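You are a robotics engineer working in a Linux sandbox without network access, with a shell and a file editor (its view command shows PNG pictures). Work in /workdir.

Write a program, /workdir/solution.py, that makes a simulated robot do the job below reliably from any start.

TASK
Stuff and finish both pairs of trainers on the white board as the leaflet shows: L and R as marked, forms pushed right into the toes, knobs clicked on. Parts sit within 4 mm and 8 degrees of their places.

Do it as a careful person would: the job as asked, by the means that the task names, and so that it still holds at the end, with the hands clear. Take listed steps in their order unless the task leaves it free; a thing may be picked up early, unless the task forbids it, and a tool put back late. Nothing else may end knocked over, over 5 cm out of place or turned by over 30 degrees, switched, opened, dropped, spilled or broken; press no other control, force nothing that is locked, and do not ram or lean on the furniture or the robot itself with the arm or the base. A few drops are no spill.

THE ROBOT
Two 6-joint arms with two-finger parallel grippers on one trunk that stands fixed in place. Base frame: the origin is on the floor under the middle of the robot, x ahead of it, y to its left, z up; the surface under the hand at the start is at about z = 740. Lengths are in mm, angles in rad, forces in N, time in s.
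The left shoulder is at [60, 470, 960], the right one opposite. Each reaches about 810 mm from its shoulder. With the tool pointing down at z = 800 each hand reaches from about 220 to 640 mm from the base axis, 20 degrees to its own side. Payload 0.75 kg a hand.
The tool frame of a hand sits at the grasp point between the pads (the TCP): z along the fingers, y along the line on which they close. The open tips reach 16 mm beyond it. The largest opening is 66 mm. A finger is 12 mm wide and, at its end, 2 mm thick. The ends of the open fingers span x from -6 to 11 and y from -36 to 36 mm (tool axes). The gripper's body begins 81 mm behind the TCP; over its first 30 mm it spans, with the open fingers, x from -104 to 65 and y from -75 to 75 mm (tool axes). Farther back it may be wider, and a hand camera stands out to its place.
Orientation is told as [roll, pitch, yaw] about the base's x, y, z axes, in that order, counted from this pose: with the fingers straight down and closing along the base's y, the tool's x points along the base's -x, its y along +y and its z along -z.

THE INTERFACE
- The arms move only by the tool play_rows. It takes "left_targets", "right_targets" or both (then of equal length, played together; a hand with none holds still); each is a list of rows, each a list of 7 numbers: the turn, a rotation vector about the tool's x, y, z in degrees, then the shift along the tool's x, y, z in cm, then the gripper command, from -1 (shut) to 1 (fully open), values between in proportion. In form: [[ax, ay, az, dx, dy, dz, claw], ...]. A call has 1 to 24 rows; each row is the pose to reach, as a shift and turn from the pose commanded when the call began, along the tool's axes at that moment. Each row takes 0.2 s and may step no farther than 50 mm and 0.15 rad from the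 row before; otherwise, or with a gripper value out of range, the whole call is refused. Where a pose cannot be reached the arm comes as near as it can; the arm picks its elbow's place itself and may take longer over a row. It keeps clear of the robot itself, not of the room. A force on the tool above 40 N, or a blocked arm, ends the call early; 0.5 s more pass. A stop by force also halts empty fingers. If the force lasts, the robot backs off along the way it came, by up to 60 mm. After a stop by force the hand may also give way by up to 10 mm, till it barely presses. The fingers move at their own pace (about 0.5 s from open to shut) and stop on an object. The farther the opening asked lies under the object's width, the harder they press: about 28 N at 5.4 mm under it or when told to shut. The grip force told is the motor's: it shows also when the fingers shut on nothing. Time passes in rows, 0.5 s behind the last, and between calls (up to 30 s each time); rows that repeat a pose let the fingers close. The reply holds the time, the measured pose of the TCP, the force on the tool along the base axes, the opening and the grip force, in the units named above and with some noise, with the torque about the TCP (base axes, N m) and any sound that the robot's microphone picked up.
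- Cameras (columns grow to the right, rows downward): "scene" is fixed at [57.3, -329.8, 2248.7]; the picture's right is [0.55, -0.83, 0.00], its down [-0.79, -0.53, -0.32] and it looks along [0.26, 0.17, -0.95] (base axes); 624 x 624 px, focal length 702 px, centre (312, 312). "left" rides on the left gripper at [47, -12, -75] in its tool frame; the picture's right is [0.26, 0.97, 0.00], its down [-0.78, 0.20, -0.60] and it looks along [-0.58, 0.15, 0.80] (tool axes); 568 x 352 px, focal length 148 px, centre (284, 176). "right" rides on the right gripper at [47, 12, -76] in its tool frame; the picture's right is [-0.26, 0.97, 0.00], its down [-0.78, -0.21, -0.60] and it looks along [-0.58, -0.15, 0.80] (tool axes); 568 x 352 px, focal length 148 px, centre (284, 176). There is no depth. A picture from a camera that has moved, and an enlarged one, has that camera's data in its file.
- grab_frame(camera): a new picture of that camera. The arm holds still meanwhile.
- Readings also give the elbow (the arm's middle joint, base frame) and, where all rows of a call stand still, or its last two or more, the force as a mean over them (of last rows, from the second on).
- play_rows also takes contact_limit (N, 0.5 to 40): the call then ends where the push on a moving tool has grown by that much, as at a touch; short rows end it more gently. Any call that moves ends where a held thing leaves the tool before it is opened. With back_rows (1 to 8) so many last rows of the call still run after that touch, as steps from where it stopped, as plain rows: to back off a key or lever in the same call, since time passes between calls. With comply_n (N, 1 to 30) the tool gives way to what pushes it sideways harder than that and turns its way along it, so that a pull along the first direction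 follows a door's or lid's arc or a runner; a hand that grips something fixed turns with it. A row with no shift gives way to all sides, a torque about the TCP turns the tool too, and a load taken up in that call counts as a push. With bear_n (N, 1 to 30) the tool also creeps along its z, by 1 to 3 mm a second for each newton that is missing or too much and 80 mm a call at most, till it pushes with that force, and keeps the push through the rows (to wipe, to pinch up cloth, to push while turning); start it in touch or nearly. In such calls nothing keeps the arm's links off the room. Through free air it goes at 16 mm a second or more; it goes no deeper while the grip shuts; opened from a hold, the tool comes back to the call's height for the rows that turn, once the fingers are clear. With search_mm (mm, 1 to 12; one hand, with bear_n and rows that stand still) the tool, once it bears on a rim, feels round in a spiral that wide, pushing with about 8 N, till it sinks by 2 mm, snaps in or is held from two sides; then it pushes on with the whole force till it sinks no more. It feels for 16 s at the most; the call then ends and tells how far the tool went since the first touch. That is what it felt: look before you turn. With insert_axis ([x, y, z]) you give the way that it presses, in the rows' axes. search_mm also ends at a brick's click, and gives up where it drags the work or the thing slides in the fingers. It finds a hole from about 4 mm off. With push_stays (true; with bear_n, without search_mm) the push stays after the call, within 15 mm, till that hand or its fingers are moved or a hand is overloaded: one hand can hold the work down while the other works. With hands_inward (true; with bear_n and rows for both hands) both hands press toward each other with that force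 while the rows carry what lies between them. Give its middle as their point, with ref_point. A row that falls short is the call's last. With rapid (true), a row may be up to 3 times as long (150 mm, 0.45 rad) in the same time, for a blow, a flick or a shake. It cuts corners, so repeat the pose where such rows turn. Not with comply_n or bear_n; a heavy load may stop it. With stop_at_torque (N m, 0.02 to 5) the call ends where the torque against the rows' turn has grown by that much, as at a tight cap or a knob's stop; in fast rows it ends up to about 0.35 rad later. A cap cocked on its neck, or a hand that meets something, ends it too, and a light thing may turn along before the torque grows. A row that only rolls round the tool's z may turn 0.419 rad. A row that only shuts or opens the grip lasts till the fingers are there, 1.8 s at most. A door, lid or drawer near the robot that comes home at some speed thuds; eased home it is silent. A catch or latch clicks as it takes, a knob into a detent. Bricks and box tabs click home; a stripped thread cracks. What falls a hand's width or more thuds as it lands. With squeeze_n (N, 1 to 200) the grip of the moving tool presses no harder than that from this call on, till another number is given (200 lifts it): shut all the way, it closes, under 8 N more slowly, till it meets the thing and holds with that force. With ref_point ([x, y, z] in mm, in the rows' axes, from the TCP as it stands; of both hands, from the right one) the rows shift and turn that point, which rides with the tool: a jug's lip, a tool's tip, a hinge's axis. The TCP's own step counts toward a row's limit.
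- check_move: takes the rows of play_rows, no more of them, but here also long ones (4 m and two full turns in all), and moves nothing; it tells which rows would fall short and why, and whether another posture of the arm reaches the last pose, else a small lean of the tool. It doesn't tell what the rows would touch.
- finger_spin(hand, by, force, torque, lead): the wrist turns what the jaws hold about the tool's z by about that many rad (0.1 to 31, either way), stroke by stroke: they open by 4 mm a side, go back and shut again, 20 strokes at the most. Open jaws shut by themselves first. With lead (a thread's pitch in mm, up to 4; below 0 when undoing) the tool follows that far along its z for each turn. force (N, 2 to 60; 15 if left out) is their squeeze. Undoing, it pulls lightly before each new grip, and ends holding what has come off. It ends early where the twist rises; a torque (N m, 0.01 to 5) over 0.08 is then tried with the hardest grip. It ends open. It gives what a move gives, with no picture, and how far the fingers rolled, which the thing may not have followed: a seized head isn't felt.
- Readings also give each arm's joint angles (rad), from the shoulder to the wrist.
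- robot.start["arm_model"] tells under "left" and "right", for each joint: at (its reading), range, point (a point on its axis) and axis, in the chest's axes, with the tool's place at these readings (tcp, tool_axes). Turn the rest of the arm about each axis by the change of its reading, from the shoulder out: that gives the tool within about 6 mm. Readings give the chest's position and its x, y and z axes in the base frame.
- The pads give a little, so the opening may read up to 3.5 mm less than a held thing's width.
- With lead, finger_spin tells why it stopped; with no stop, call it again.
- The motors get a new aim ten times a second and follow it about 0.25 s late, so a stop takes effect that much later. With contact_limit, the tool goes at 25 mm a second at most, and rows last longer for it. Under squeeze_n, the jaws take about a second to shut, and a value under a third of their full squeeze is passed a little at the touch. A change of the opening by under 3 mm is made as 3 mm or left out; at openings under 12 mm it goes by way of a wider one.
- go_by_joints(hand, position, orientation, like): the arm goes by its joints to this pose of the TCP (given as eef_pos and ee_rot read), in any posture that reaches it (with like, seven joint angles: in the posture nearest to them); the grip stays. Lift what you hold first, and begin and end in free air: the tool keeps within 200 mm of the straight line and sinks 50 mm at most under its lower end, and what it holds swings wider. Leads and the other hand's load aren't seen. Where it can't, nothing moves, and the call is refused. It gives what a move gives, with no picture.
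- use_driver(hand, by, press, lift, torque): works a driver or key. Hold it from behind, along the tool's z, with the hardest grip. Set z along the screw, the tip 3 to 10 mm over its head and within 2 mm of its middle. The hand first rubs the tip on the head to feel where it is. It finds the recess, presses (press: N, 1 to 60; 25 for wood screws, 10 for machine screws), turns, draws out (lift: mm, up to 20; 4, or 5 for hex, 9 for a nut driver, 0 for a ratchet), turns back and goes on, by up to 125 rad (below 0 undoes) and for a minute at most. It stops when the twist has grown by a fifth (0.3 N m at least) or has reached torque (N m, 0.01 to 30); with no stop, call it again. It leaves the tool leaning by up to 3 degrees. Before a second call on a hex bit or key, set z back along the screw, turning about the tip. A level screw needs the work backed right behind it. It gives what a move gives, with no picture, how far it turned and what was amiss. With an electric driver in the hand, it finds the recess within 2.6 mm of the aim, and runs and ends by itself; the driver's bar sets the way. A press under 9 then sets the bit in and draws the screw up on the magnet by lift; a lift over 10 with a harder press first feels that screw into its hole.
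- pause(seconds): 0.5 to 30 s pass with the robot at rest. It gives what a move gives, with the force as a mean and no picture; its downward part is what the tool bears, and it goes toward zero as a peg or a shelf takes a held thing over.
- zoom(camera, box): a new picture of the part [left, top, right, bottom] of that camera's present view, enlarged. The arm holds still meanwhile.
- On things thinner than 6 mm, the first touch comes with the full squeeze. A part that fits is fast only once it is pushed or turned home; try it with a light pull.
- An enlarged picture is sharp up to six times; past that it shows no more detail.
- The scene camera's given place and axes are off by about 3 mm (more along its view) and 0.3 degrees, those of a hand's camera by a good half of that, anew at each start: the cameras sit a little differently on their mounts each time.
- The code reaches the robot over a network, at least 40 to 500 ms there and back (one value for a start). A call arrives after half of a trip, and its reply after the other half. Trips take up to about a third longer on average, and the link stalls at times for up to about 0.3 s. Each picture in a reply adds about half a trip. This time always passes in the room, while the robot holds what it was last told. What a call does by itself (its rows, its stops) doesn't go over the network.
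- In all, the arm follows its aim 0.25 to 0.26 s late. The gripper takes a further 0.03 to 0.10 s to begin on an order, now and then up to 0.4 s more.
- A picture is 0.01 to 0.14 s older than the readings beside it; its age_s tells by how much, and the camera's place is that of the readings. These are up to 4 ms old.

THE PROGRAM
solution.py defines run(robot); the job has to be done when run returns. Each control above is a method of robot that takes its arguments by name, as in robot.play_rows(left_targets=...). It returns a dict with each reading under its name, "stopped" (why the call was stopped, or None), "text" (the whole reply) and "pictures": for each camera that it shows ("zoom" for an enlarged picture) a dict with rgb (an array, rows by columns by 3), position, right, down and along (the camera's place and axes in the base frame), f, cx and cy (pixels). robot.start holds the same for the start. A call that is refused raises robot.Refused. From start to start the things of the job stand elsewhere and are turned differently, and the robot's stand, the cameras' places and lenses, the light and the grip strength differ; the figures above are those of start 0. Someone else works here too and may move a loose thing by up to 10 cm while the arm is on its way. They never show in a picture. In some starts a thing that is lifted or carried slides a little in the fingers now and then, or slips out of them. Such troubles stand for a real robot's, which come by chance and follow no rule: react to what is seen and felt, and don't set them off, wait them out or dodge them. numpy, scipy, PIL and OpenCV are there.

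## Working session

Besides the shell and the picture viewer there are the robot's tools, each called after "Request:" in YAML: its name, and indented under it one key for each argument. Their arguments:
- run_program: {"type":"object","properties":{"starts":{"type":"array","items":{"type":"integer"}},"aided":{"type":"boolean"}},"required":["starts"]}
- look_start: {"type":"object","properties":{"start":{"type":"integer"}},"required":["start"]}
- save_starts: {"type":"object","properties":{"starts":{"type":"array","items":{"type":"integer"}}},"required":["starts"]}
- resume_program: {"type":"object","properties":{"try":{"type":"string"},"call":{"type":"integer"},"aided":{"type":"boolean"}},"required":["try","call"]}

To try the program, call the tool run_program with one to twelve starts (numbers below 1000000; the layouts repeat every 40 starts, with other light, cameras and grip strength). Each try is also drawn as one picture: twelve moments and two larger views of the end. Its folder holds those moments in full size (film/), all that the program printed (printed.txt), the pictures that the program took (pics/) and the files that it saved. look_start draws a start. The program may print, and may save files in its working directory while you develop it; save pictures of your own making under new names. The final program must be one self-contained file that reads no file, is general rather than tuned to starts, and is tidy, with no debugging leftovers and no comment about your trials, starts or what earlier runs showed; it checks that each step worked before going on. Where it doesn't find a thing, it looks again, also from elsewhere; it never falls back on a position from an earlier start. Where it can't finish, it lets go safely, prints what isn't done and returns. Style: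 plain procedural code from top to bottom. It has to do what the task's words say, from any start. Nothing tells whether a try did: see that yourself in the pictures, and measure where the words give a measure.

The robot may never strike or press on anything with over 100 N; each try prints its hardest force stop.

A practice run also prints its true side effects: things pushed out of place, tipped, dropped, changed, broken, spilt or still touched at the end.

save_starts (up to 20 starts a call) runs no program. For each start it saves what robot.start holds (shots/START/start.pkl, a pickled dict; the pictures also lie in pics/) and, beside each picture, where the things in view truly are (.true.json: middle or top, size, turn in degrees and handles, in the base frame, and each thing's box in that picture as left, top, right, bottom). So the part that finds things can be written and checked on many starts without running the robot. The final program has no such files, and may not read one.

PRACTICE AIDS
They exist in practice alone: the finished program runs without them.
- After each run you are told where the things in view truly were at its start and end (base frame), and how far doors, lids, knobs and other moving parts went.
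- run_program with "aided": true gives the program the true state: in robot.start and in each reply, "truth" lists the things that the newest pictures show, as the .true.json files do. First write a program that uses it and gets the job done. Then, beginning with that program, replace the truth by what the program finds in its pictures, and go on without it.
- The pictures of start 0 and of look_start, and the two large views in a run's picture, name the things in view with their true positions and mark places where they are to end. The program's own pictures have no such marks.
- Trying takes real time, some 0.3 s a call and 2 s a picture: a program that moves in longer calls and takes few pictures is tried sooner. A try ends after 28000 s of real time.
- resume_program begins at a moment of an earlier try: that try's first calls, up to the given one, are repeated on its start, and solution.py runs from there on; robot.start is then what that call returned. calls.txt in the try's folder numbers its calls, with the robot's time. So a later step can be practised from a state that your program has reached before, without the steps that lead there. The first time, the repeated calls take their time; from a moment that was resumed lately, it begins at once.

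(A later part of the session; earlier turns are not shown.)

```bash
cd /workdir && ls && wc -l src/* && cat j.sh build.sh dev_tail.py exp/job.py
```

```text
__pycache__
bak
build.sh
dev.py
dev_tail.py
exp
exp.py
j.sh
kin.py
last.py
lib0.py
models.py
off.py
pics
runs
shots
solution.py
src
start0
t1.py
t10.py
t11.py
t12.py
t2.py
t20.py
t21.py
t22.py
t23.py
t3.py
t4.py
t5.py
t6.py
t7.py
t8.py
t9.py
util.py
vis.py
w
x.sh
  162 src/1_math.py
  156 src/2_arm.py
  304 src/3_vision.py
  291 src/4_things.py
  109 src/5_room.py
  214 src/6_plan.py
  209 src/7_go.py
  225 src/8_job.py
 1670 total
#!/bin/bash
# ./j.sh [STOP] [RUN STEP] : development build of the whole job
cd /workdir
if [ -n "$2" ]; then R="('$2', $3)"; grep "CHECKPOINT $(printf %02d $3) " runs/$2/log.txt; else R=None; fi
(echo "RESUME = $R; STOP = ${1:-99}; FORCE_AIDED = True"; cat exp/job.py) > /tmp/e.py; ./build.sh /tmp/e.py
#!/bin/bash
# ./build.sh exp/NAME.py -> solution.py (development build);  ./build.sh -> final build
cd /workdir
if [ -n "$1" ]; then cat src/*.py dev_tail.py "$1" > solution.py; else cat src/*.py > solution.py; fi
python3 -m py_compile solution.py && wc -l solution.py


# ================================================================ DEV ONLY
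import pickle, time, traceback, os, glob
np.set_printoptions(precision=2, suppress=True, linewidth=180)
_LOG = open('log.txt', 'w')
def log(*a):
    print('[%d]' % getattr(S.robot, 'n', 0), *a, file=_LOG); _LOG.flush()
def show(T):
    return '(%.1f %.1f %.1f | %s)' % (*T[:3, 3], np.round(Rotation.from_matrix(T[:3, :3]).as_euler('xyz', degrees=True), 1))
def diff(A, B):
    return 'dp %s dr %s' % (np.round(A[:3, 3] - B[:3, 3], 1), np.round(rotvec(A @ inv(B)) / DEG, 1))
class Counter:
    def __init__(self, robot, n=0):
        self.r, self.n, self.start, self.Refused, self.truth, self.clock = robot, n, robot.start, robot.Refused, robot.start.get('truth'), 0
    def __getattr__(self, name):
        f = getattr(self.r, name)
        def call(**k):
            self.n += 1
            out = f(**k)
            if out.get('truth'): self.truth = out['truth']
            self.clock = out.get('clock', self.clock); self.last = out
            return out
        return call
def checkpoint(name):
    d = {k: v for k, v in vars(S).items() if k not in ('robot', 'whole')}; d['whole'] = {n: SimpleNamespace(**{**vars(v), 'rgb': None, 'channels': None, 'free': None}) for n, v in S.whole.items()}
    pickle.dump((S.robot.n, d), open('ck_%s.pkl' % name, 'wb'))
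    log('CHECKPOINT', name, 'call', S.robot.n, 'clock', S.robot.clock)
def restore(robot, path):
    n, d = pickle.load(open(path, 'rb'))
    vars(S).update(d); S.robot = Counter(robot, n)
    for a in S.arm.values(): a.load = getattr(a, 'load', 0)
KEPT = []
def keep(view, tag=''):
    v = {k: x for k, x in vars(view).items() if k not in ('channels', 'rgb', 'blurred')}
    v['rgb'] = np.clip(view.rgb, 0, 255).astype(np.uint8); v['tag'] = tag; v['call'] = S.robot.n; v['truth'] = S.robot.truth
    pickle.dump(v, open('v%04d_%s.pkl' % (S.robot.n, tag), 'wb'))
    return view
def true_pose(t):
    return flat(*t['centre'][:2], (t['yaw'] + 90) * DEG, t['foot_top_z'][0])
def truths(name):
    return [t for t in S.robot.truth if t['name'].endswith(name)]
def run(robot):
    try:
        experiment(robot)
    except BaseException:
        print(traceback.format_exc(), file=_LOG); _LOG.flush()
        print(traceback.format_exc()[-300:])

# full job with logging; RESUME = (run, checkpoint) continues from a checkpoint
def nearest_truth(kind, p):
    name = {'shoe': 'trainer'}.get(kind, kind)
    ts = truths(name) if S.robot.truth else []
    return min(ts, key=lambda t: norm(np.array(t['centre']) - p)) if ts else None
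MID = dict(shoe=47, form=16, knob=5.75, ring=7, card=37.5, stand=9)
def vs_truth(kind, T):
    p = apply(T, [0, 0, MID[kind]]); t = nearest_truth(kind, p)
    if t is None: return ''
    c = np.array(t['centre']) + OFF
    yaw = wrap(heading(T) - (t['yaw'] + 90) * DEG) / DEG
    if kind == 'card': yaw = (yaw + 90) % 180 - 90
    return 'truth-me %s' % np.round(c - p, 1) + (' yaw %.1f' % -yaw if kind in ('shoe', 'form', 'card') else '') + ' tilt %d/%d' % (t['tilt'], np.arccos(min(1, T[2, 2])) / DEG)
def rel(T):
    D = inv(S.board) @ T
    return '(%.1f %.1f %.1f @%.1f)' % (*D[:3, 3], heading(D) / DEG)
OFF = np.zeros(3)
def wrapped(name, after=None, before=None):
    f = globals()[name]
    def g(*a, **k):
        if before: before(*a)
        out = f(*a, **k)
        if after: after(out, *a)
        return out
    g.__name__ = name
    globals()[name] = g
LAST = {}
def in_shoe(shoe):
    if not S.robot.truth: return ''
    s = nearest_truth('shoe', shoe.pose[:3, 3] + [0, 0, 47]); f = nearest_truth('form', shoe.pose[:3, 3] + [0, 0, 35])
    if s is None: return ''
    out = 'shoe %s tilt %d' % (rel(shift(*OFF) @ true_pose(s)), s['tilt'])
    if f is not None:
        c = apply(inv(true_pose(s)), f['centre'])
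        if norm(c) < 120: out += ' form %s yaw %.0f tilt %d' % (np.round(c), wrap((f['yaw'] - s['yaw']) * DEG) / DEG, f['tilt'])
    return out
def peek(hand, tag):
    if AIDED: keep(look(hand, box_corners(where(hand), (-50, -55, -10), (50, 55, 60))), tag)
def set_off():
    global OFF
    d = [apply(t.pose, [0, 0, MID[t.kind]]) - nearest_truth(t.kind, t.pose[:3, 3])['centre'] for t in S.things if t.kind in ('knob', 'ring', 'form')] if S.robot.truth else []
    if d and not hasattr(S, 'off'): S.off = np.r_[np.median(d, 0)[:2], 0]
    OFF = getattr(S, 'off', OFF)
def instrument():
    wrapped('look', lambda v, *a: LAST.update(view=v))
    wrapped('look_over_table', lambda v: keep(v, 'table'))
    wrapped('refine', lambda f, *a: LAST.update(fit=f))
    wrapped('calibrate', lambda o, h: log('cal', h, len(S.arm[h].sightings), np.round([norm((true_tool(h, q) @ true_seat(h))[:3, 3] - seen[:3, 3]) for q, seen, w in S.arm[h].sightings], 1)))
    def after_survey(o):
        if AIDED: look('scene'); set_off()
        log('survey', all_found(), rel(np.eye(4)), ' '.join(name_of(t).replace(' ', '_') + rel(t.pose) for t in S.things) if not all_found() else '', 'off', OFF)
    wrapped('survey', after_survey)
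    wrapped('look_from_above', lambda v, spot: (log('lookout', spot, v is not None), v is not None and keep(v, 'lookout')))
    def after_sight(ok, hand, thing, *a):
        v, f = LAST['view'], LAST['fit']; v.thing = pickle.loads(pickle.dumps(thing)); v.before = LAST['pose']; v.board = S.board; keep(v, 'sight_' + thing.kind)
        log('  sight', name_of(thing), ok, '%d/%d' % (f.met, f.shown), rel(thing.pose), 'moved %s' % np.round((thing.pose - LAST['pose'])[:2, 3], 1), vs_truth(thing.kind, thing.pose))
    wrapped('sight', after_sight, lambda hand, thing, *a: LAST.update(pose=thing.pose))
    wrapped('go_over', before=lambda leg: log(' leg', name_of(leg.thing), 'cost %.1f' % leg.cost, [(h[0], int(k), rel(T)) for h, k, T in leg.legs]))
    def held(leg, tag):
        peek(leg.hand, tag); log('  ' + tag, 'width', S.arm[leg.hand].width, 'q', S.arm[leg.hand].q, vs_truth(leg.thing.kind, where(leg.hand) @ inv(leg.grip)) if AIDED else '')
    wrapped('fetch', lambda o, leg: held(leg, 'held'))
    wrapped('seek', lambda T, leg, a, b: (log('  seek aside', np.round((T - b @ leg.grip)[:2, 3], 1), 'lag %.1f' % (where(leg.hand) - T)[2, 3]), held(leg, 'in')))
    wrapped('let_go', before=lambda leg, T, away: log('  let go', diff(where(leg.hand), T @ leg.grip), S.arm[leg.hand].width))
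    wrapped('plan_fingers', lambda o, *a: log('  fingers', '%.1f' % o[0], o[1], o[3]))
    def after_tip(p, hand, shoe):
        peek(hand, 'tip'); log('  tip', np.round(p, 1), in_shoe(shoe))
    wrapped('fingertip', after_tip)
    wrapped('recover', before=lambda: log('RECOVER'))
    global print
    print = lambda *a: (log(*a), __builtins__['print'](*a) if isinstance(__builtins__, dict) else __builtins__.print(*a))
def experiment(robot):
    global AIDED
    AIDED = bool(robot.start.get('truth')) or RESUME is not None and FORCE_AIDED
    if RESUME:
        restore(robot, '/workdir/runs/%s/ck_%02d.pkl' % RESUME); first = RESUME[1]; set_off()
    else:
        start_arms(Counter(robot)); start_cameras(); S.things = []; first = 0
    instrument()
    steps = list_steps()
    for i in range(first, min(len(steps), STOP)):
        if i > first: checkpoint('%02d' % i)
        log('STEP', i, steps[i][1].__name__, steps[i][2:], 'cpu %.0f' % time.process_time())
        ok = persist(*steps[i][1:])
        if AIDED and steps[i][1].__name__ in ('put_form', 'drag_form', 'push_form', 'click_knob'):
            keep(look('scene', box_corners(bay_pose(steps[i][2]), (-120, -60, 0), (120, 60, 90))), 'after'); log('  AFTER', in_shoe(shoe_of(steps[i][2])))
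        if not ok:
            print('FAILED at', i, steps[i][0]); break
    park(*SIDE)
    keep(look('scene', box_corners(S.board, (-150, -220, 0), (150, 220, 90))), 'end')
    if AIDED:
        for b in range(4): log('END', in_shoe(shoe_of(b)))
        for t in S.robot.truth:
            if t['name'].split()[-1] in ('knob', 'ring', 'card'): log('END', t['name'], rel(shift(*OFF) @ true_pose(t)), t['tilt'])
```

```bash
cd /workdir && cat src/1_math.py src/2_arm.py
```

```text
"""Stuff and finish two pairs of trainers on the white board, in the leaflet's order.

Lengths are in mm and angles in rad. Poses are 4x4 matrices in the base frame.
The frame of a thing has its origin on its underside, x toward its toe and z up.
"""
from types import SimpleNamespace

import cv2
import numpy as np
from scipy.optimize import least_squares, linear_sum_assignment
from scipy.spatial.transform import Rotation

TABLE = 740.0
SIDE = {"left": -1, "right": 1}
DOWN = np.diag([-1.0, 1.0, -1.0])
DEG = np.pi / 180
S = SimpleNamespace()


class Trouble(Exception):
    """A step did not work out."""


# ---------------------------------------------------------------- poses
# Most of these also take stacks of angles or poses.

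def plane_turn(a, i, j):
    R = np.zeros(np.shape(a) + (3, 3)) + np.eye(3)
    R[..., i, i] = R[..., j, j] = np.cos(a)
    R[..., j, i], R[..., i, j] = np.sin(a), -np.sin(a)
    return R


def rx(a):
    return plane_turn(a, 1, 2)


def ry(a):
    return plane_turn(a, 2, 0)


def rz(a):
    return plane_turn(a, 0, 1)


def pose(R=np.eye(3), p=(0, 0, 0)):
    T = np.zeros(np.broadcast_shapes(R.shape[:-2], np.shape(p)[:-1]) + (4, 4))
    T[..., :3, :3], T[..., :3, 3], T[..., 3, 3] = R, p, 1
    return T


def shift(x=0.0, y=0.0, z=0.0):
    return pose(p=np.stack(np.broadcast_arrays(x, y, z), -1))


def flat(x, y, yaw=0.0, z=TABLE):
    return shift(x, y, z) @ pose(rz(yaw))


def inv(T):
    return np.linalg.inv(T)


def apply(T, points):
    return np.asarray(points, float) @ T[:3, :3].T + T[:3, 3]


def apply_each(poses, points):
    return points @ poses[..., :3, :3].swapaxes(-1, -2) + poses[..., None, :3, 3]


def rotvec(T):
    return Rotation.from_matrix(T[..., :3, :3]).as_rotvec()


def nudge(d, centre=np.zeros(3)):
    """The motion that turns by d[:3] about centre and then shifts by d[3:]."""
    R = Rotation.from_rotvec(d[:3]).as_matrix()
    return pose(R, centre + d[3:] - R @ centre)


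def between(A, B, t):
    R = A[:3, :3] @ Rotation.from_rotvec(t * rotvec(inv(A) @ B)).as_matrix()
    return pose(R, A[:3, 3] + t * (B[:3, 3] - A[:3, 3]))


def norm(v):
    return np.linalg.norm(v, axis=-1)


def apart(A, B):
    return norm(A[..., :3, 3] - B[..., :3, 3])


def grid(*axes):
    return np.stack(np.meshgrid(*axes, indexing="ij"), -1).reshape(-1, len(axes))


def resample(rows, along, marks):
    return np.column_stack([np.interp(marks, along, column) for column in rows.T])


def wrap(a):
    return (a + np.pi) % (2 * np.pi) - np.pi


def heading(T):
    return np.arctan2(T[..., 1, 0], T[..., 0, 0])


def tool(p, toward=0.0, lean=0.0, roll=0.0):
    """The hand at p, its fingers leaning from straight down toward an azimuth."""
    return pose(rz(toward) @ ry(-lean) @ rz(roll) @ DOWN, p)


# ---------------------------------------------------------------- arm model

UPPER, FOREARM, HAND = np.array([60.0, 0, 300]), 300.0, 199.8
TIP = shift(2, 0, 16)
LOW = np.array([-3.0, -1.75, 0.32, -2.9, 0.12, -2.97])
HIGH = np.array([3.0, 1.19, 3.0, 2.9, 2.12, 2.97])


def shoulder(hand):
    return np.array([60.0, -470.0 * SIDE[hand], 960.0])


def bearing(hand, p):
    return np.arctan2(*(np.asarray(p) - shoulder(hand))[1::-1])


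def elbow(hand, q):
    return shoulder(hand) + rz(SIDE[hand] * q[0]) @ ry(q[1]) @ UPPER


def forward(hand, q):
    s, q = SIDE[hand], np.moveaxis(q, -1, 0)
    A = rz(s * q[0]) @ ry(q[1])
    B = A @ ry(q[2])
    R = B @ rz(s * q[3]) @ ry(q[4]) @ rz(s * q[5])
    return pose(R, shoulder(hand) + A @ UPPER + FOREARM * B[..., 2] + HAND * R[..., 2])


def wrist(hand, T):
    """Where the wrist is for a tool pose, from the shoulder."""
    return T[..., :3, 3] - HAND * T[..., :3, 2] - shoulder(hand)


def inverse(hand, T):
    """The elbow-up joint angles for a tool pose; the arm is straight where the pose is too far."""
    s, upper, crook = SIDE[hand], norm(UPPER), np.arctan2(UPPER[0], UPPER[2])
    x, y, z = np.moveaxis(wrist(hand, T), -1, 0)
    c = np.clip((x * x + y * y + z * z - upper ** 2 - FOREARM ** 2) / (2 * upper * FOREARM), -1, 1)
    azimuth, bend = np.arctan2(y, x), np.arccos(c)
    rise = np.arctan2(np.hypot(x, y), z) - np.arctan2(FOREARM * np.sin(bend), upper + FOREARM * c)
    M = ry(-rise - bend) @ rz(-azimuth) @ T[..., :3, :3]
    return np.stack([s * azimuth, rise - crook, bend + crook, s * np.arctan2(M[..., 1, 2], M[..., 0, 2]),
                     np.arccos(np.clip(M[..., 2, 2], -1, 1)), s * np.arctan2(M[..., 2, 1], -M[..., 2, 0])], -1)


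def allowed(q):
    return ((q > LOW) & (q < HIGH)).all(-1)


# ---------------------------------------------------------------- true hand poses
# Each arm's errors are 18 numbers: joint offsets, the base's pose and the camera's seat.

ERROR_SIZE = np.r_[np.array([1.0, 0.6, 0.6, 2.5, 2.5, 2.5]) * DEG,
                   np.full(3, 0.25 * DEG), np.full(3, 6.0), np.full(3, 0.15 * DEG), np.full(3, 2.0)]


def true_tool(hand, q, errors=None):
    e = S.arm[hand].errors if errors is None else errors
    return nudge(e[6:12], shoulder(hand)) @ forward(hand, q + e[:6])


def true_seat(hand, errors=None):
    e = S.arm[hand].errors if errors is None else errors
    return nudge(e[12:], S.arm[hand].seat[:3, 3]) @ S.arm[hand].seat


def joints_for(hand, T):
    """The joint readings at which the hand truly has pose T."""
    e = S.arm[hand].errors
    return inverse(hand, inv(nudge(e[6:12], shoulder(hand))) @ T) - e[:6]


def take_readings(reply):
    for hand, arm in S.arm.items():
        R = Rotation.from_euler("xyz", reply[hand + "_ee_rot"]).as_matrix() @ DOWN
        arm.read = pose(R, reply[hand + "_eef_pos"])
        rounded, exact = np.delete(reply[hand + "_joint angles"], 2), inverse(hand, arm.read)
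        arm.q = exact if abs(exact - rounded).max() < 0.01 else rounded
        arm.width = reply[hand + "_gripper_width"]
    S.snapped |= "snap" in reply["text"] or "click" in reply["text"]


def where(hand):
    return true_tool(hand, S.arm[hand].q)


def fit_errors(hand):
    """Fit the arm's errors to every sighting of the board."""
    arm = S.arm[hand]

    def misfit(x):
        e = x * ERROR_SIZE
        seat = true_seat(hand, e)
        out = [x]
        for q, seen, weight in arm.sightings:
            C = true_tool(hand, q, e) @ seat
            out.append(weight @ np.r_[rotvec(C @ inv(seen)), C[:3, 3] - seen[:3, 3]])
        return np.concatenate(out)

    arm.errors = least_squares(misfit, arm.errors / ERROR_SIZE, loss="soft_l1", f_scale=2, max_nfev=12).x * ERROR_SIZE


# ---------------------------------------------------------------- moving
# A joint stops short of its command by its friction and the arm's weight, so every row leads it by that much.

LEVER = np.array([650, 650, 450, 150, 200, 20])
SIX = np.arange(6)


def leads(hand, q):
    """How far each joint's command has to be ahead of it, for a falling and for a rising angle."""
    upper, fore = (ry(q[1]) @ UPPER)[0] / 300, np.sin(q[1] + q[2])
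    out = (rz(-SIDE[hand] * q[0]) @ forward(hand, q)[:3, 2])[0]
    load = S.arm[hand].load * np.array([upper + fore + 0.7 * out, fore + 0.7 * out])
    return np.array([[-2.6, -9.6 - 28 * upper - 16.3 * fore - 4.8 * out - 2.5 * load[0],
                      -4.3 - 11.2 * fore - 3 * out - 2.5 * load[1], -2.9, -3.9, -1.9],
                     [2.8, 0.5 - 7.5 * upper - 0.5 * load[0], -1.7 + 2.3 * fore + 3 * out - 0.5 * load[1],
                      2.2, 4.7, 3.3]]) / 1000


def play(hand, commands, **options):
    """Play commanded joint angles as rows."""
    arm = S.arm[hand]
    poses, last = [], arm.command
    for q in commands:
        T = forward(hand, q)
        n = int(max(apart(T, last) / 49, norm(rotvec(inv(last) @ T)) / 0.147)) + 1
        poses += [between(last, T, (i + 1) / n) for i in range(n)]
        last = T
    for i in range(0, len(poses), 24):
        steps = [inv(arm.command) @ T for T in poses[i:i + 24]]
        rows = [np.r_[rotvec(D) / DEG, D[:3, 3] / 10, arm.claw].tolist() for D in steps]
        reply = S.robot.play_rows(**{hand + "_targets": rows}, **options)
        take_readings(reply)
        if reply["stopped"] or "out of reach" in reply["text"]:
            arm.aim, arm.command, arm.lost = arm.q, arm.read, True
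            raise Trouble("the %s arm was stopped: %s" % (hand, reply["stopped"] or "out of reach"))
        arm.command = poses[i:i + 24][-1]
    arm.aim = commands[-1]


def follow(hand, path, **options):
    """Move through joint angles, leading each joint by its friction."""
    arm = S.arm[hand]
    lead, turned, commands = np.clip(arm.aim - arm.q, *leads(hand, arm.q)), arm.q.copy(), []
    for q in path:
        going = abs(q - turned) * LEVER > 0.35
        lead = np.where(going, leads(hand, q)[(q > turned).astype(int), SIX], lead)
        turned = np.where(going, q, turned)
        commands.append(turned + lead)
    play(hand, commands + commands[-1:], **options)


def glide(hand, *poses, step=12.0):
    """Move the hand along straight lines through the poses."""
    line = [where(hand)]
    for B in poses:
        A = line[-1]
        n = int(max(apart(A, B) / step, norm(rotvec(inv(A) @ B)) / min(0.11, step / 150))) + 1
        line += [between(A, B, (i + 1) / n) for i in range(n)]
    path = joints_for(hand, np.array(line))
    if not allowed(path[1:]).all() or abs(np.diff(path, axis=0)).max() > 0.6:
        raise Trouble("a pose is out of the %s arm's reach" % hand)
    follow(hand, path[1:])


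def settle(hand, T, within=1.3, tries=3):
    """Work off what is left between the hand and pose T, in free air."""
    trim = np.zeros(3)
    for i in range(tries):
        miss = T[:3, 3] - where(hand)[:3, 3]
        if norm(miss) < within:
            break
        trim += 0.8 * np.clip(miss, -4, 4) * (i > 0)
        glide(hand, shift(*trim) @ T)


def set_claw(hand, width, **options):
    """Open or shut the fingers to a width, the arm keeping still."""
    arm = S.arm[hand]
    arm.claw = float(np.clip(width / 33 - 1, -1, 1))
    play(hand, [arm.aim] * 3, **options)


def jump(hand, q):
    """Go by the joints in free air, which also makes the commanded pose known again."""
    arm = S.arm[hand]
    aim = q + leads(hand, q)[(q > arm.q).astype(int), SIX]
    T = forward(hand, aim)
    reply = S.robot.go_by_joints(hand=hand, position=T[:3, 3].tolist(), like=np.insert(aim, 2, 0).tolist(),
                                 orientation=Rotation.from_matrix(T[:3, :3] @ DOWN).as_euler("xyz").tolist())
    take_readings(reply)
    arm.aim, arm.command, arm.lost = aim, T, bool(reply["stopped"])


def start_arms(robot):
    S.robot, S.snapped = robot, False
    S.arm = {hand: SimpleNamespace(errors=np.zeros(18), load=0.0, claw=1.0, lost=True, sightings=[], leg=None)
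             for hand in SIDE}
    take_readings(robot.start)
    for hand, arm in S.arm.items():
        arm.seat = inv(arm.read) @ camera_pose(robot.start["pictures"][hand])
        arm.aim, arm.command = arm.q, arm.read
```

```bash
cd /workdir && cat src/3_vision.py
```

```text
# ---------------------------------------------------------------- pictures

LIGHT, RED, WARM, BLUE = range(4)
PLATE = (176.0, 841.0)


def camera_pose(picture):
    R = np.array([picture["right"], picture["down"], picture["along"]], float).T
    return pose(Rotation.from_matrix(R).as_matrix(), picture["position"])


def make_view(picture, place):
    """A picture with its camera's true pose and the colour channels in which edges are sought."""
    rgb = np.asarray(picture["rgb"]).astype(np.float32)
    r, g, b = np.moveaxis(cv2.GaussianBlur(rgb, (0, 0), 0.8), 2, 0)
    return SimpleNamespace(rgb=rgb, place=place, f=picture["f"], centre=np.array([picture["cx"], picture["cy"]]) - 0.5,
                           size=np.array(rgb.shape[1::-1]), channels=np.stack([b, r - g, r - b, b - g]),
                           free=np.ones(rgb.shape[:2], bool), blurred={})


def pixels(view, points):
    """Where points of the base frame show in a view, and how far ahead of it they are."""
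    P = apply(inv(view.place), points)
    return view.f * P[..., :2] / np.maximum(P[..., 2:], 1e-3) + view.centre, P[..., 2]


def in_view(view, uv, depth):
    u, v = np.moveaxis(np.clip(uv, 0, view.size - 1).astype(int), -1, 0)
    return (depth > 15) & (uv > 2).all(-1) & (uv < view.size - 3).all(-1) & view.free[v, u]


def sample(channels, which, uv):
    height, width = channels.shape[1:]
    u, v = np.clip(uv[..., 0], 0, width - 1), np.clip(uv[..., 1], 0, height - 1) + height * which
    return cv2.remap(channels.reshape(-1, width), u.astype(np.float32), v.astype(np.float32), cv2.INTER_LINEAR)


def from_above(view, frame, half, grain):
    """The view laid flat on the plane of a frame: colours, where they are valid, and each cell's place."""
    x, y = np.meshgrid(np.arange(half[0], -half[0] - 1e-6, -grain), np.arange(half[1], -half[1] - 1e-6, -grain),
                       indexing="ij")
    points = apply(frame, np.stack([x, y, 0 * x], -1))
    uv, depth = pixels(view, points)
    valid = in_view(view, uv, depth)
    uv = np.clip(uv, -1, view.size).astype(np.float32)
    return cv2.remap(view.rgb, uv[..., 0], uv[..., 1], cv2.INTER_LINEAR), valid, points


def zoom_box(whole, points):
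    """The box of a camera's view that holds the points, or None if they are not in it."""
    uv, depth = pixels(whole, points)
    if (depth < 15).all():
        return None
    uv = np.clip(uv[depth >= 15], 0, whole.size)
    half = np.clip(np.max(np.ptp(uv, axis=0) / whole.size), 1 / 6, 1) * whole.size / 2
    middle = np.clip((uv.min(0) + uv.max(0)) / 2, half, whole.size - half)
    return [int(round(v)) for v in np.r_[middle - half, middle + half]]


FINGER = np.array([[x, y, z] for z, xs, thick in ((17, (-3, 10), 3.5), (-50, (-27, 35), 33))
                   for x in xs for y in (-1, thick)], float)


def hide(view, points):
    """Mark what lies behind the hull of the points as not seen."""
    hull = cv2.convexHull(np.clip(pixels(view, points)[0], -2e4, 2e4).astype(np.int32))
    view.free &= cv2.fillConvexPoly(np.zeros(view.free.shape, np.uint8), hull, 1) == 0


def mask_fingers(view, width):
    for side in (1, -1):
        hide(view, apply(view.hand, (FINGER + [0, width / 2, 0]) * [1, side, 1]))


def mask_arms(view):
    cube = grid((-1, 1), (-1, 1), (-1, 1))
    hide(view, grid((0, PLATE[0]), (-590, 590), PLATE[1:]))
    for hand, arm in S.arm.items():
        joints = [shoulder(hand) - [0, 0, 150], shoulder(hand), elbow(hand, arm.q), apply(arm.read, [0, 0, -HAND])]
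        for a, b, girth in zip(joints, joints[1:], (70, 45, 35)):
            hide(view, np.vstack([a + girth * cube, b + girth * cube]))
        hide(view, apply(arm.read, np.vstack([grid((-105, 60), (-75, 75), (-75, -140)), grid([0], (-36, 36), (16, -200))])))


def look(camera, points=None):
    """A new view from a camera, enlarged on the given points."""
    whole = S.whole[camera]
    whole.place = S.scene_place if camera == "scene" else where(camera) @ true_seat(camera)
    box = None if points is None else zoom_box(whole, points)
    if box is None or box[2] - box[0] > 0.95 * whole.size[0]:
        picture = S.robot.grab_frame(camera=camera)["pictures"][camera]
    else:
        picture = S.robot.zoom(camera=camera, box=box)["pictures"]["zoom"]
    view = make_view(picture, whole.place)
    if camera != "scene":
        view.q, view.hand = S.arm[camera].q, where(camera)
        mask_fingers(view, S.arm[camera].width)
    return view


def look_over_table():
    """One fine view of the table, pieced together from evenly exposed enlargements of the scene camera."""
    whole = look("scene")
    uv = pixels(whole, apply(S.board, grid(np.arange(-240, 300, 20), np.arange(-620, 621, 20), (0, 90))))[0]
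    rgb, tile = np.zeros((*3 * whole.size[::-1], 3), np.float32), whole.size // 3
    for cell in grid(range(3), range(3)):
        if (uv // tile == cell).all(1).sum() > 3:
            box, (left, top) = np.r_[cell * tile, cell * tile + tile], cell * whole.size
            part = S.robot.zoom(camera="scene", box=box.tolist())["pictures"]["zoom"]["rgb"]
            gain = whole.rgb[box[1]:box[3], box[0]:box[2]].mean((0, 1)) / np.mean(part, (0, 1))
            rgb[top:top + whole.size[1], left:left + whole.size[0]] = gain * part
    cx, cy = 3 * (whole.centre + 0.5)
    view = make_view(dict(rgb=rgb, f=3 * whole.f, cx=cx, cy=cy), whole.place)
    view.free = rgb.any(2)
    mask_arms(view)
    return view


# ---------------------------------------------------------------- edge models
# An edge is a row: point, tangent, channel. The channel grows toward the tangent's right.

def chain(points, step=4.0, channel=LIGHT):
    rows = []
    points = np.asarray(points, float)
        length = norm(b - a)
        n = max(1, round(length / step))
        rows += [np.r_[a + (b - a) * (i + 0.5) / n, (b - a) / length, channel] for i in range(n)]
    return np.array(rows)


def polygon(xy, z, step=4.0, sign=1, channel=LIGHT):
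    """A level polygon whose channel is lower inside (sign 1) or higher inside (sign -1)."""
    P = np.c_[xy, np.full(len(xy), z)]
    if sign * np.cross(P, np.roll(P, -1, 0))[:, 2].sum() < 0:
        P = P[::-1]
    return chain(np.vstack([P, P[:1]]), step, channel)


def circle(centre, radius, n=24, sign=1, channel=LIGHT):
    a = sign * np.arange(n) * 2 * np.pi / n
    c, s, zero = np.cos(a), np.sin(a), np.zeros(n)
    return np.c_[centre + radius * np.c_[c, s, zero], -sign * s, sign * c, zero, zero + channel]


def rectangle(x, y, half_x, half_y):
    return np.array([[-1, -1], [1, -1], [1, 1], [-1, 1]]) * [half_x, half_y] + [x, y]


def moved(T, edges):
    return np.c_[apply(T, edges[:, :3]), edges[:, 3:6] @ T[:3, :3].T, edges[:, 6]]


def project_edges(view, edges):
    uv, depth = pixels(view, edges[:, :3])
    t = pixels(view, edges[:, :3] + 0.2 * edges[:, 3:6])[0] - uv
    t /= norm(t)[:, None] + 1e-9
    return uv, np.c_[t[:, 1], -t[:, 0]] * -1, in_view(view, uv, depth)


def find_edges(view, edges, reach):
    """For each model edge, the nearest strong step in the picture along its normal."""
    uv, n, visible = project_edges(view, edges)
    s = np.arange(-reach - 1, reach + 1.01, 0.5)
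    profile = sample(view.channels, edges[:, 6:], uv[:, None] + s[:, None] * n[:, None])
    g, s = profile[:, 2:] - profile[:, :-2], s[1:-1]
    i, j = np.clip(np.argmax(g * np.exp(-0.5 * (s / reach) ** 2), 1), 1, len(s) - 2), np.arange(len(edges))
    a, b, c = g[j, i - 1], g[j, i], g[j, i + 1]
    offset = s[i] + 0.5 * np.clip(0.5 * (a - c) / np.minimum(a - 2 * b + c, -1e-6), -1, 1)
    weight = np.clip(b / 10, 0, 1) * (b > 1.8) * (b >= a) * (b >= c) * visible
    return uv + offset[:, None] * n, n, weight, visible


def align(views, model, start, doubt, reaches=(10, 6, 4, 3, 2, 2), centre=None):
    """Refine the pose of a model on the edges in the views.

    model(view, pose) gives edges in the thing's frame; doubt is how far the start may be off
    (three turns about centre, three shifts). Gives the pose, the number of edges that were met,
    their share of those in view, and the information matrix.
    """
    centre = start[:3, 3] if centre is None else centre
    d, prior = np.zeros(6), np.diag(np.asarray(doubt, float) ** -2)
    for reach in reaches:
        T = nudge(d, centre) @ start
        shapes = [model(view, T) for view in views]
        hits = [find_edges(view, moved(T, edges), reach) for view, edges in zip(views, shapes)]
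        scale = 0.25 * reach
        for _ in range(3):
            T = nudge(d, centre) @ start
            info, pull, met, shown = np.zeros((6, 6)), np.zeros(6), 0, 0
            for view, edges, (uv, n, weight, visible) in zip(views, shapes, hits):
                P = apply(T, edges[:, :3])
                now, depth = pixels(view, P)
                miss = np.sum((uv - now) * n, 1) * visible
                G = np.c_[view.f * n, -np.sum(n * (now - view.centre), 1)] / np.maximum(depth, 15)[:, None]
                G = G @ view.place[:3, :3].T * visible[:, None]
                J = np.c_[np.cross(P - centre - d[3:], G), G]
                k = weight / (1 + (miss / scale) ** 2) / max(1, scale) ** 2
                info, pull = info + J.T @ (J * k[:, None]), pull + J.T @ (k * miss)
                met, shown = met + np.sum((weight > 0) & (abs(miss) < 0.6 * reach)), shown + visible.sum()
            d = d + np.linalg.solve(info + prior, pull - prior @ d)
    return SimpleNamespace(pose=nudge(d, centre) @ start, met=met, shown=shown, share=met / max(shown, 1), info=info)


def rate(view, edges, poses, blur):
    """How well the edges lie on steps in the picture, at each of the poses."""
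    if blur not in view.blurred:
        view.blurred[blur] = np.stack([cv2.GaussianBlur(c, (0, 0), blur) for c in view.channels])
    uv, depth = pixels(view, apply_each(poses, edges[:, :3]))
    t = pixels(view, apply_each(poses, edges[:, :3] + 0.2 * edges[:, 3:6]))[0] - uv
    n = np.stack([-t[..., 1], t[..., 0]], -1) * blur / (norm(t)[..., None] + 1e-9)
    step = sample(view.blurred[blur], edges[:, 6], uv + n) - sample(view.blurred[blur], edges[:, 6], uv - n)
    return (np.clip(step, -10, 25) * in_view(view, uv, depth)).mean(1)


# ---------------------------------------------------------------- the board

FLOOR, TOP = 9.0, 17.0
BAY_FLOOR, BOARD_TOP = 8.0, 16.0
BAY_Y = (150.0, 50.0, -50.0, -150.0)
GLYPH = {"L": [np.array([[17.3, 12], [-17.3, 12], [-17.3, -13.7], [-11.9, -13.7], [-11.9, 5], [17.3, 5]])],
         "R": [np.array([[16.6, 14.2], [-16.7, 14.2], [-16.7, 7.4], [-3.9, 7.4], [-3.9, -1], [-16.7, -8.9],
                         [-16.7, -16.3], [-3, -7.5], [-0.7, -11.5], [3.8, -14.5], [8.9, -14.7], [13.3, -12.5],
                         [15.6, -9], [16.6, -4.6]]),
               np.array([[11.3, 7.5], [11.3, -2.8], [10.9, -5.4], [8.7, -7.7], [4.2, -7.7], [2.4, -6.3],
                         [1.3, -4.3], [1.3, 7.5]])]}


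def letter(name, x, y, z, scale, step=4.0):
    return np.vstack([polygon(xy * scale + [x, y], z, step, 1 - 2 * i) for i, xy in enumerate(GLYPH[name])])


def board_edges():
    parts = []
    for name, y in zip("LRLR", BAY_Y):
        parts += [polygon(rectangle(-34, y, 25, 15), FLOOR, 5), letter(name, 41, y, FLOOR + 0.2, 1),
                  letter(name, -116.1, y, TOP + 0.1, 0.5, 3)]
    for s in (1, -1):
        parts += [chain([[128.1 * s, 190 * s, TOP], [128.1 * s, -190 * s, TOP]], 8),
                  chain([[-116 * s, 202.1 * s, TOP], [116 * s, 202.1 * s, TOP]], 8)]
    return np.vstack(parts)


BOARD = board_edges()


def spot_board(view):
    """The board's rough pose, by matching a drawing of it to the view laid flat."""
    grain = 2.5
    drawing = np.ones((int(250 / grain), int(396 / grain), 3), np.float32)
    for i, (name, y) in enumerate(zip("LRLR", BAY_Y)):
        shapes = [(rectangle(-34, y, 25, 15), (0.85, 0.35, 0.15) if i > 1 else (0.2, 0.2, 0.2)),
                  (GLYPH[name][0] + [41, y], (0.2, 0.2, 0.2))]
        for xy, colour in shapes:
            cells = (np.array(drawing.shape[1::-1]) - 1) / 2 - xy[:, ::-1] / grain
            cv2.fillPoly(drawing, [np.round(cells).astype(np.int32)], colour)
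    found = []
    for yaw in np.arange(-12, 13, 3) * DEG:
        rgb, _, points = from_above(view, flat(520, 0, yaw, TABLE + FLOOR), (350, 500), grain)
        score = cv2.matchTemplate(rgb, drawing, cv2.TM_CCOEFF_NORMED)
        i, j = np.unravel_index(score.argmax(), score.shape)
        found.append((score.max(), *points[i + len(drawing) // 2, j + drawing.shape[1] // 2, :2], yaw))
    return flat(*max(found)[1:])


def box_corners(T, low, high):
    return apply(T, grid(*zip(low, high)))


def find_board():
    """Fix the board's pose and correct the scene camera's place on it."""
    rough = spot_board(look("scene"))
    view = look("scene", box_corners(rough, (-150, -220, 0), (150, 220, 20)))
    fit = align([view], lambda *_: BOARD, rough, [0.004, 0.004, 0.05, 8, 8, 4], (14, 10, 6, 4, 3, 2, 2))
    if fit.met < 250 or fit.share < 0.55:
        return False
    S.board = flat(*fit.pose[:2, 3], heading(fit.pose))
    S.scene_place = S.board @ inv(fit.pose) @ S.scene_place
    return True


def sight_board(hand, view, span):
    """Locate the hand's camera on the board, seeking over span rad, and refit the arm's errors."""
    eye, start = view.place[:3, 3], S.board
    if span:
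        steps = np.arange(-span, span + 1e-6, 0.014)
        turns = grid(steps, steps, steps[::2]) @ view.place[:3, :3].T
        poses = np.array([nudge(np.r_[w, 0, 0, 0], eye) @ start for w in turns])
        start = poses[rate(view, BOARD[::3], poses, 3).argmax()]
    fit = align([view], lambda *_: BOARD, start, [0.05] * 3 + [15] * 3, (14, 10, 6, 4, 3, 2, 2), eye)
    if fit.met < 110 or fit.share < 0.6:
        return False
    spread = np.linalg.inv(fit.info) * 0.3 + np.diag([0.0012] * 3 + [0.3] * 3) ** 2
    S.arm[hand].sightings.append((view.q, S.board @ inv(fit.pose) @ view.place, np.linalg.inv(np.linalg.cholesky(spread))))
    fit_errors(hand)
    return True


def start_cameras():
    pictures = S.robot.start["pictures"]
    S.whole = {name: make_view(pictures[name], camera_pose(pictures[name])) for name in ("scene", *SIDE)}
    S.scene_place = S.whole["scene"].place
```

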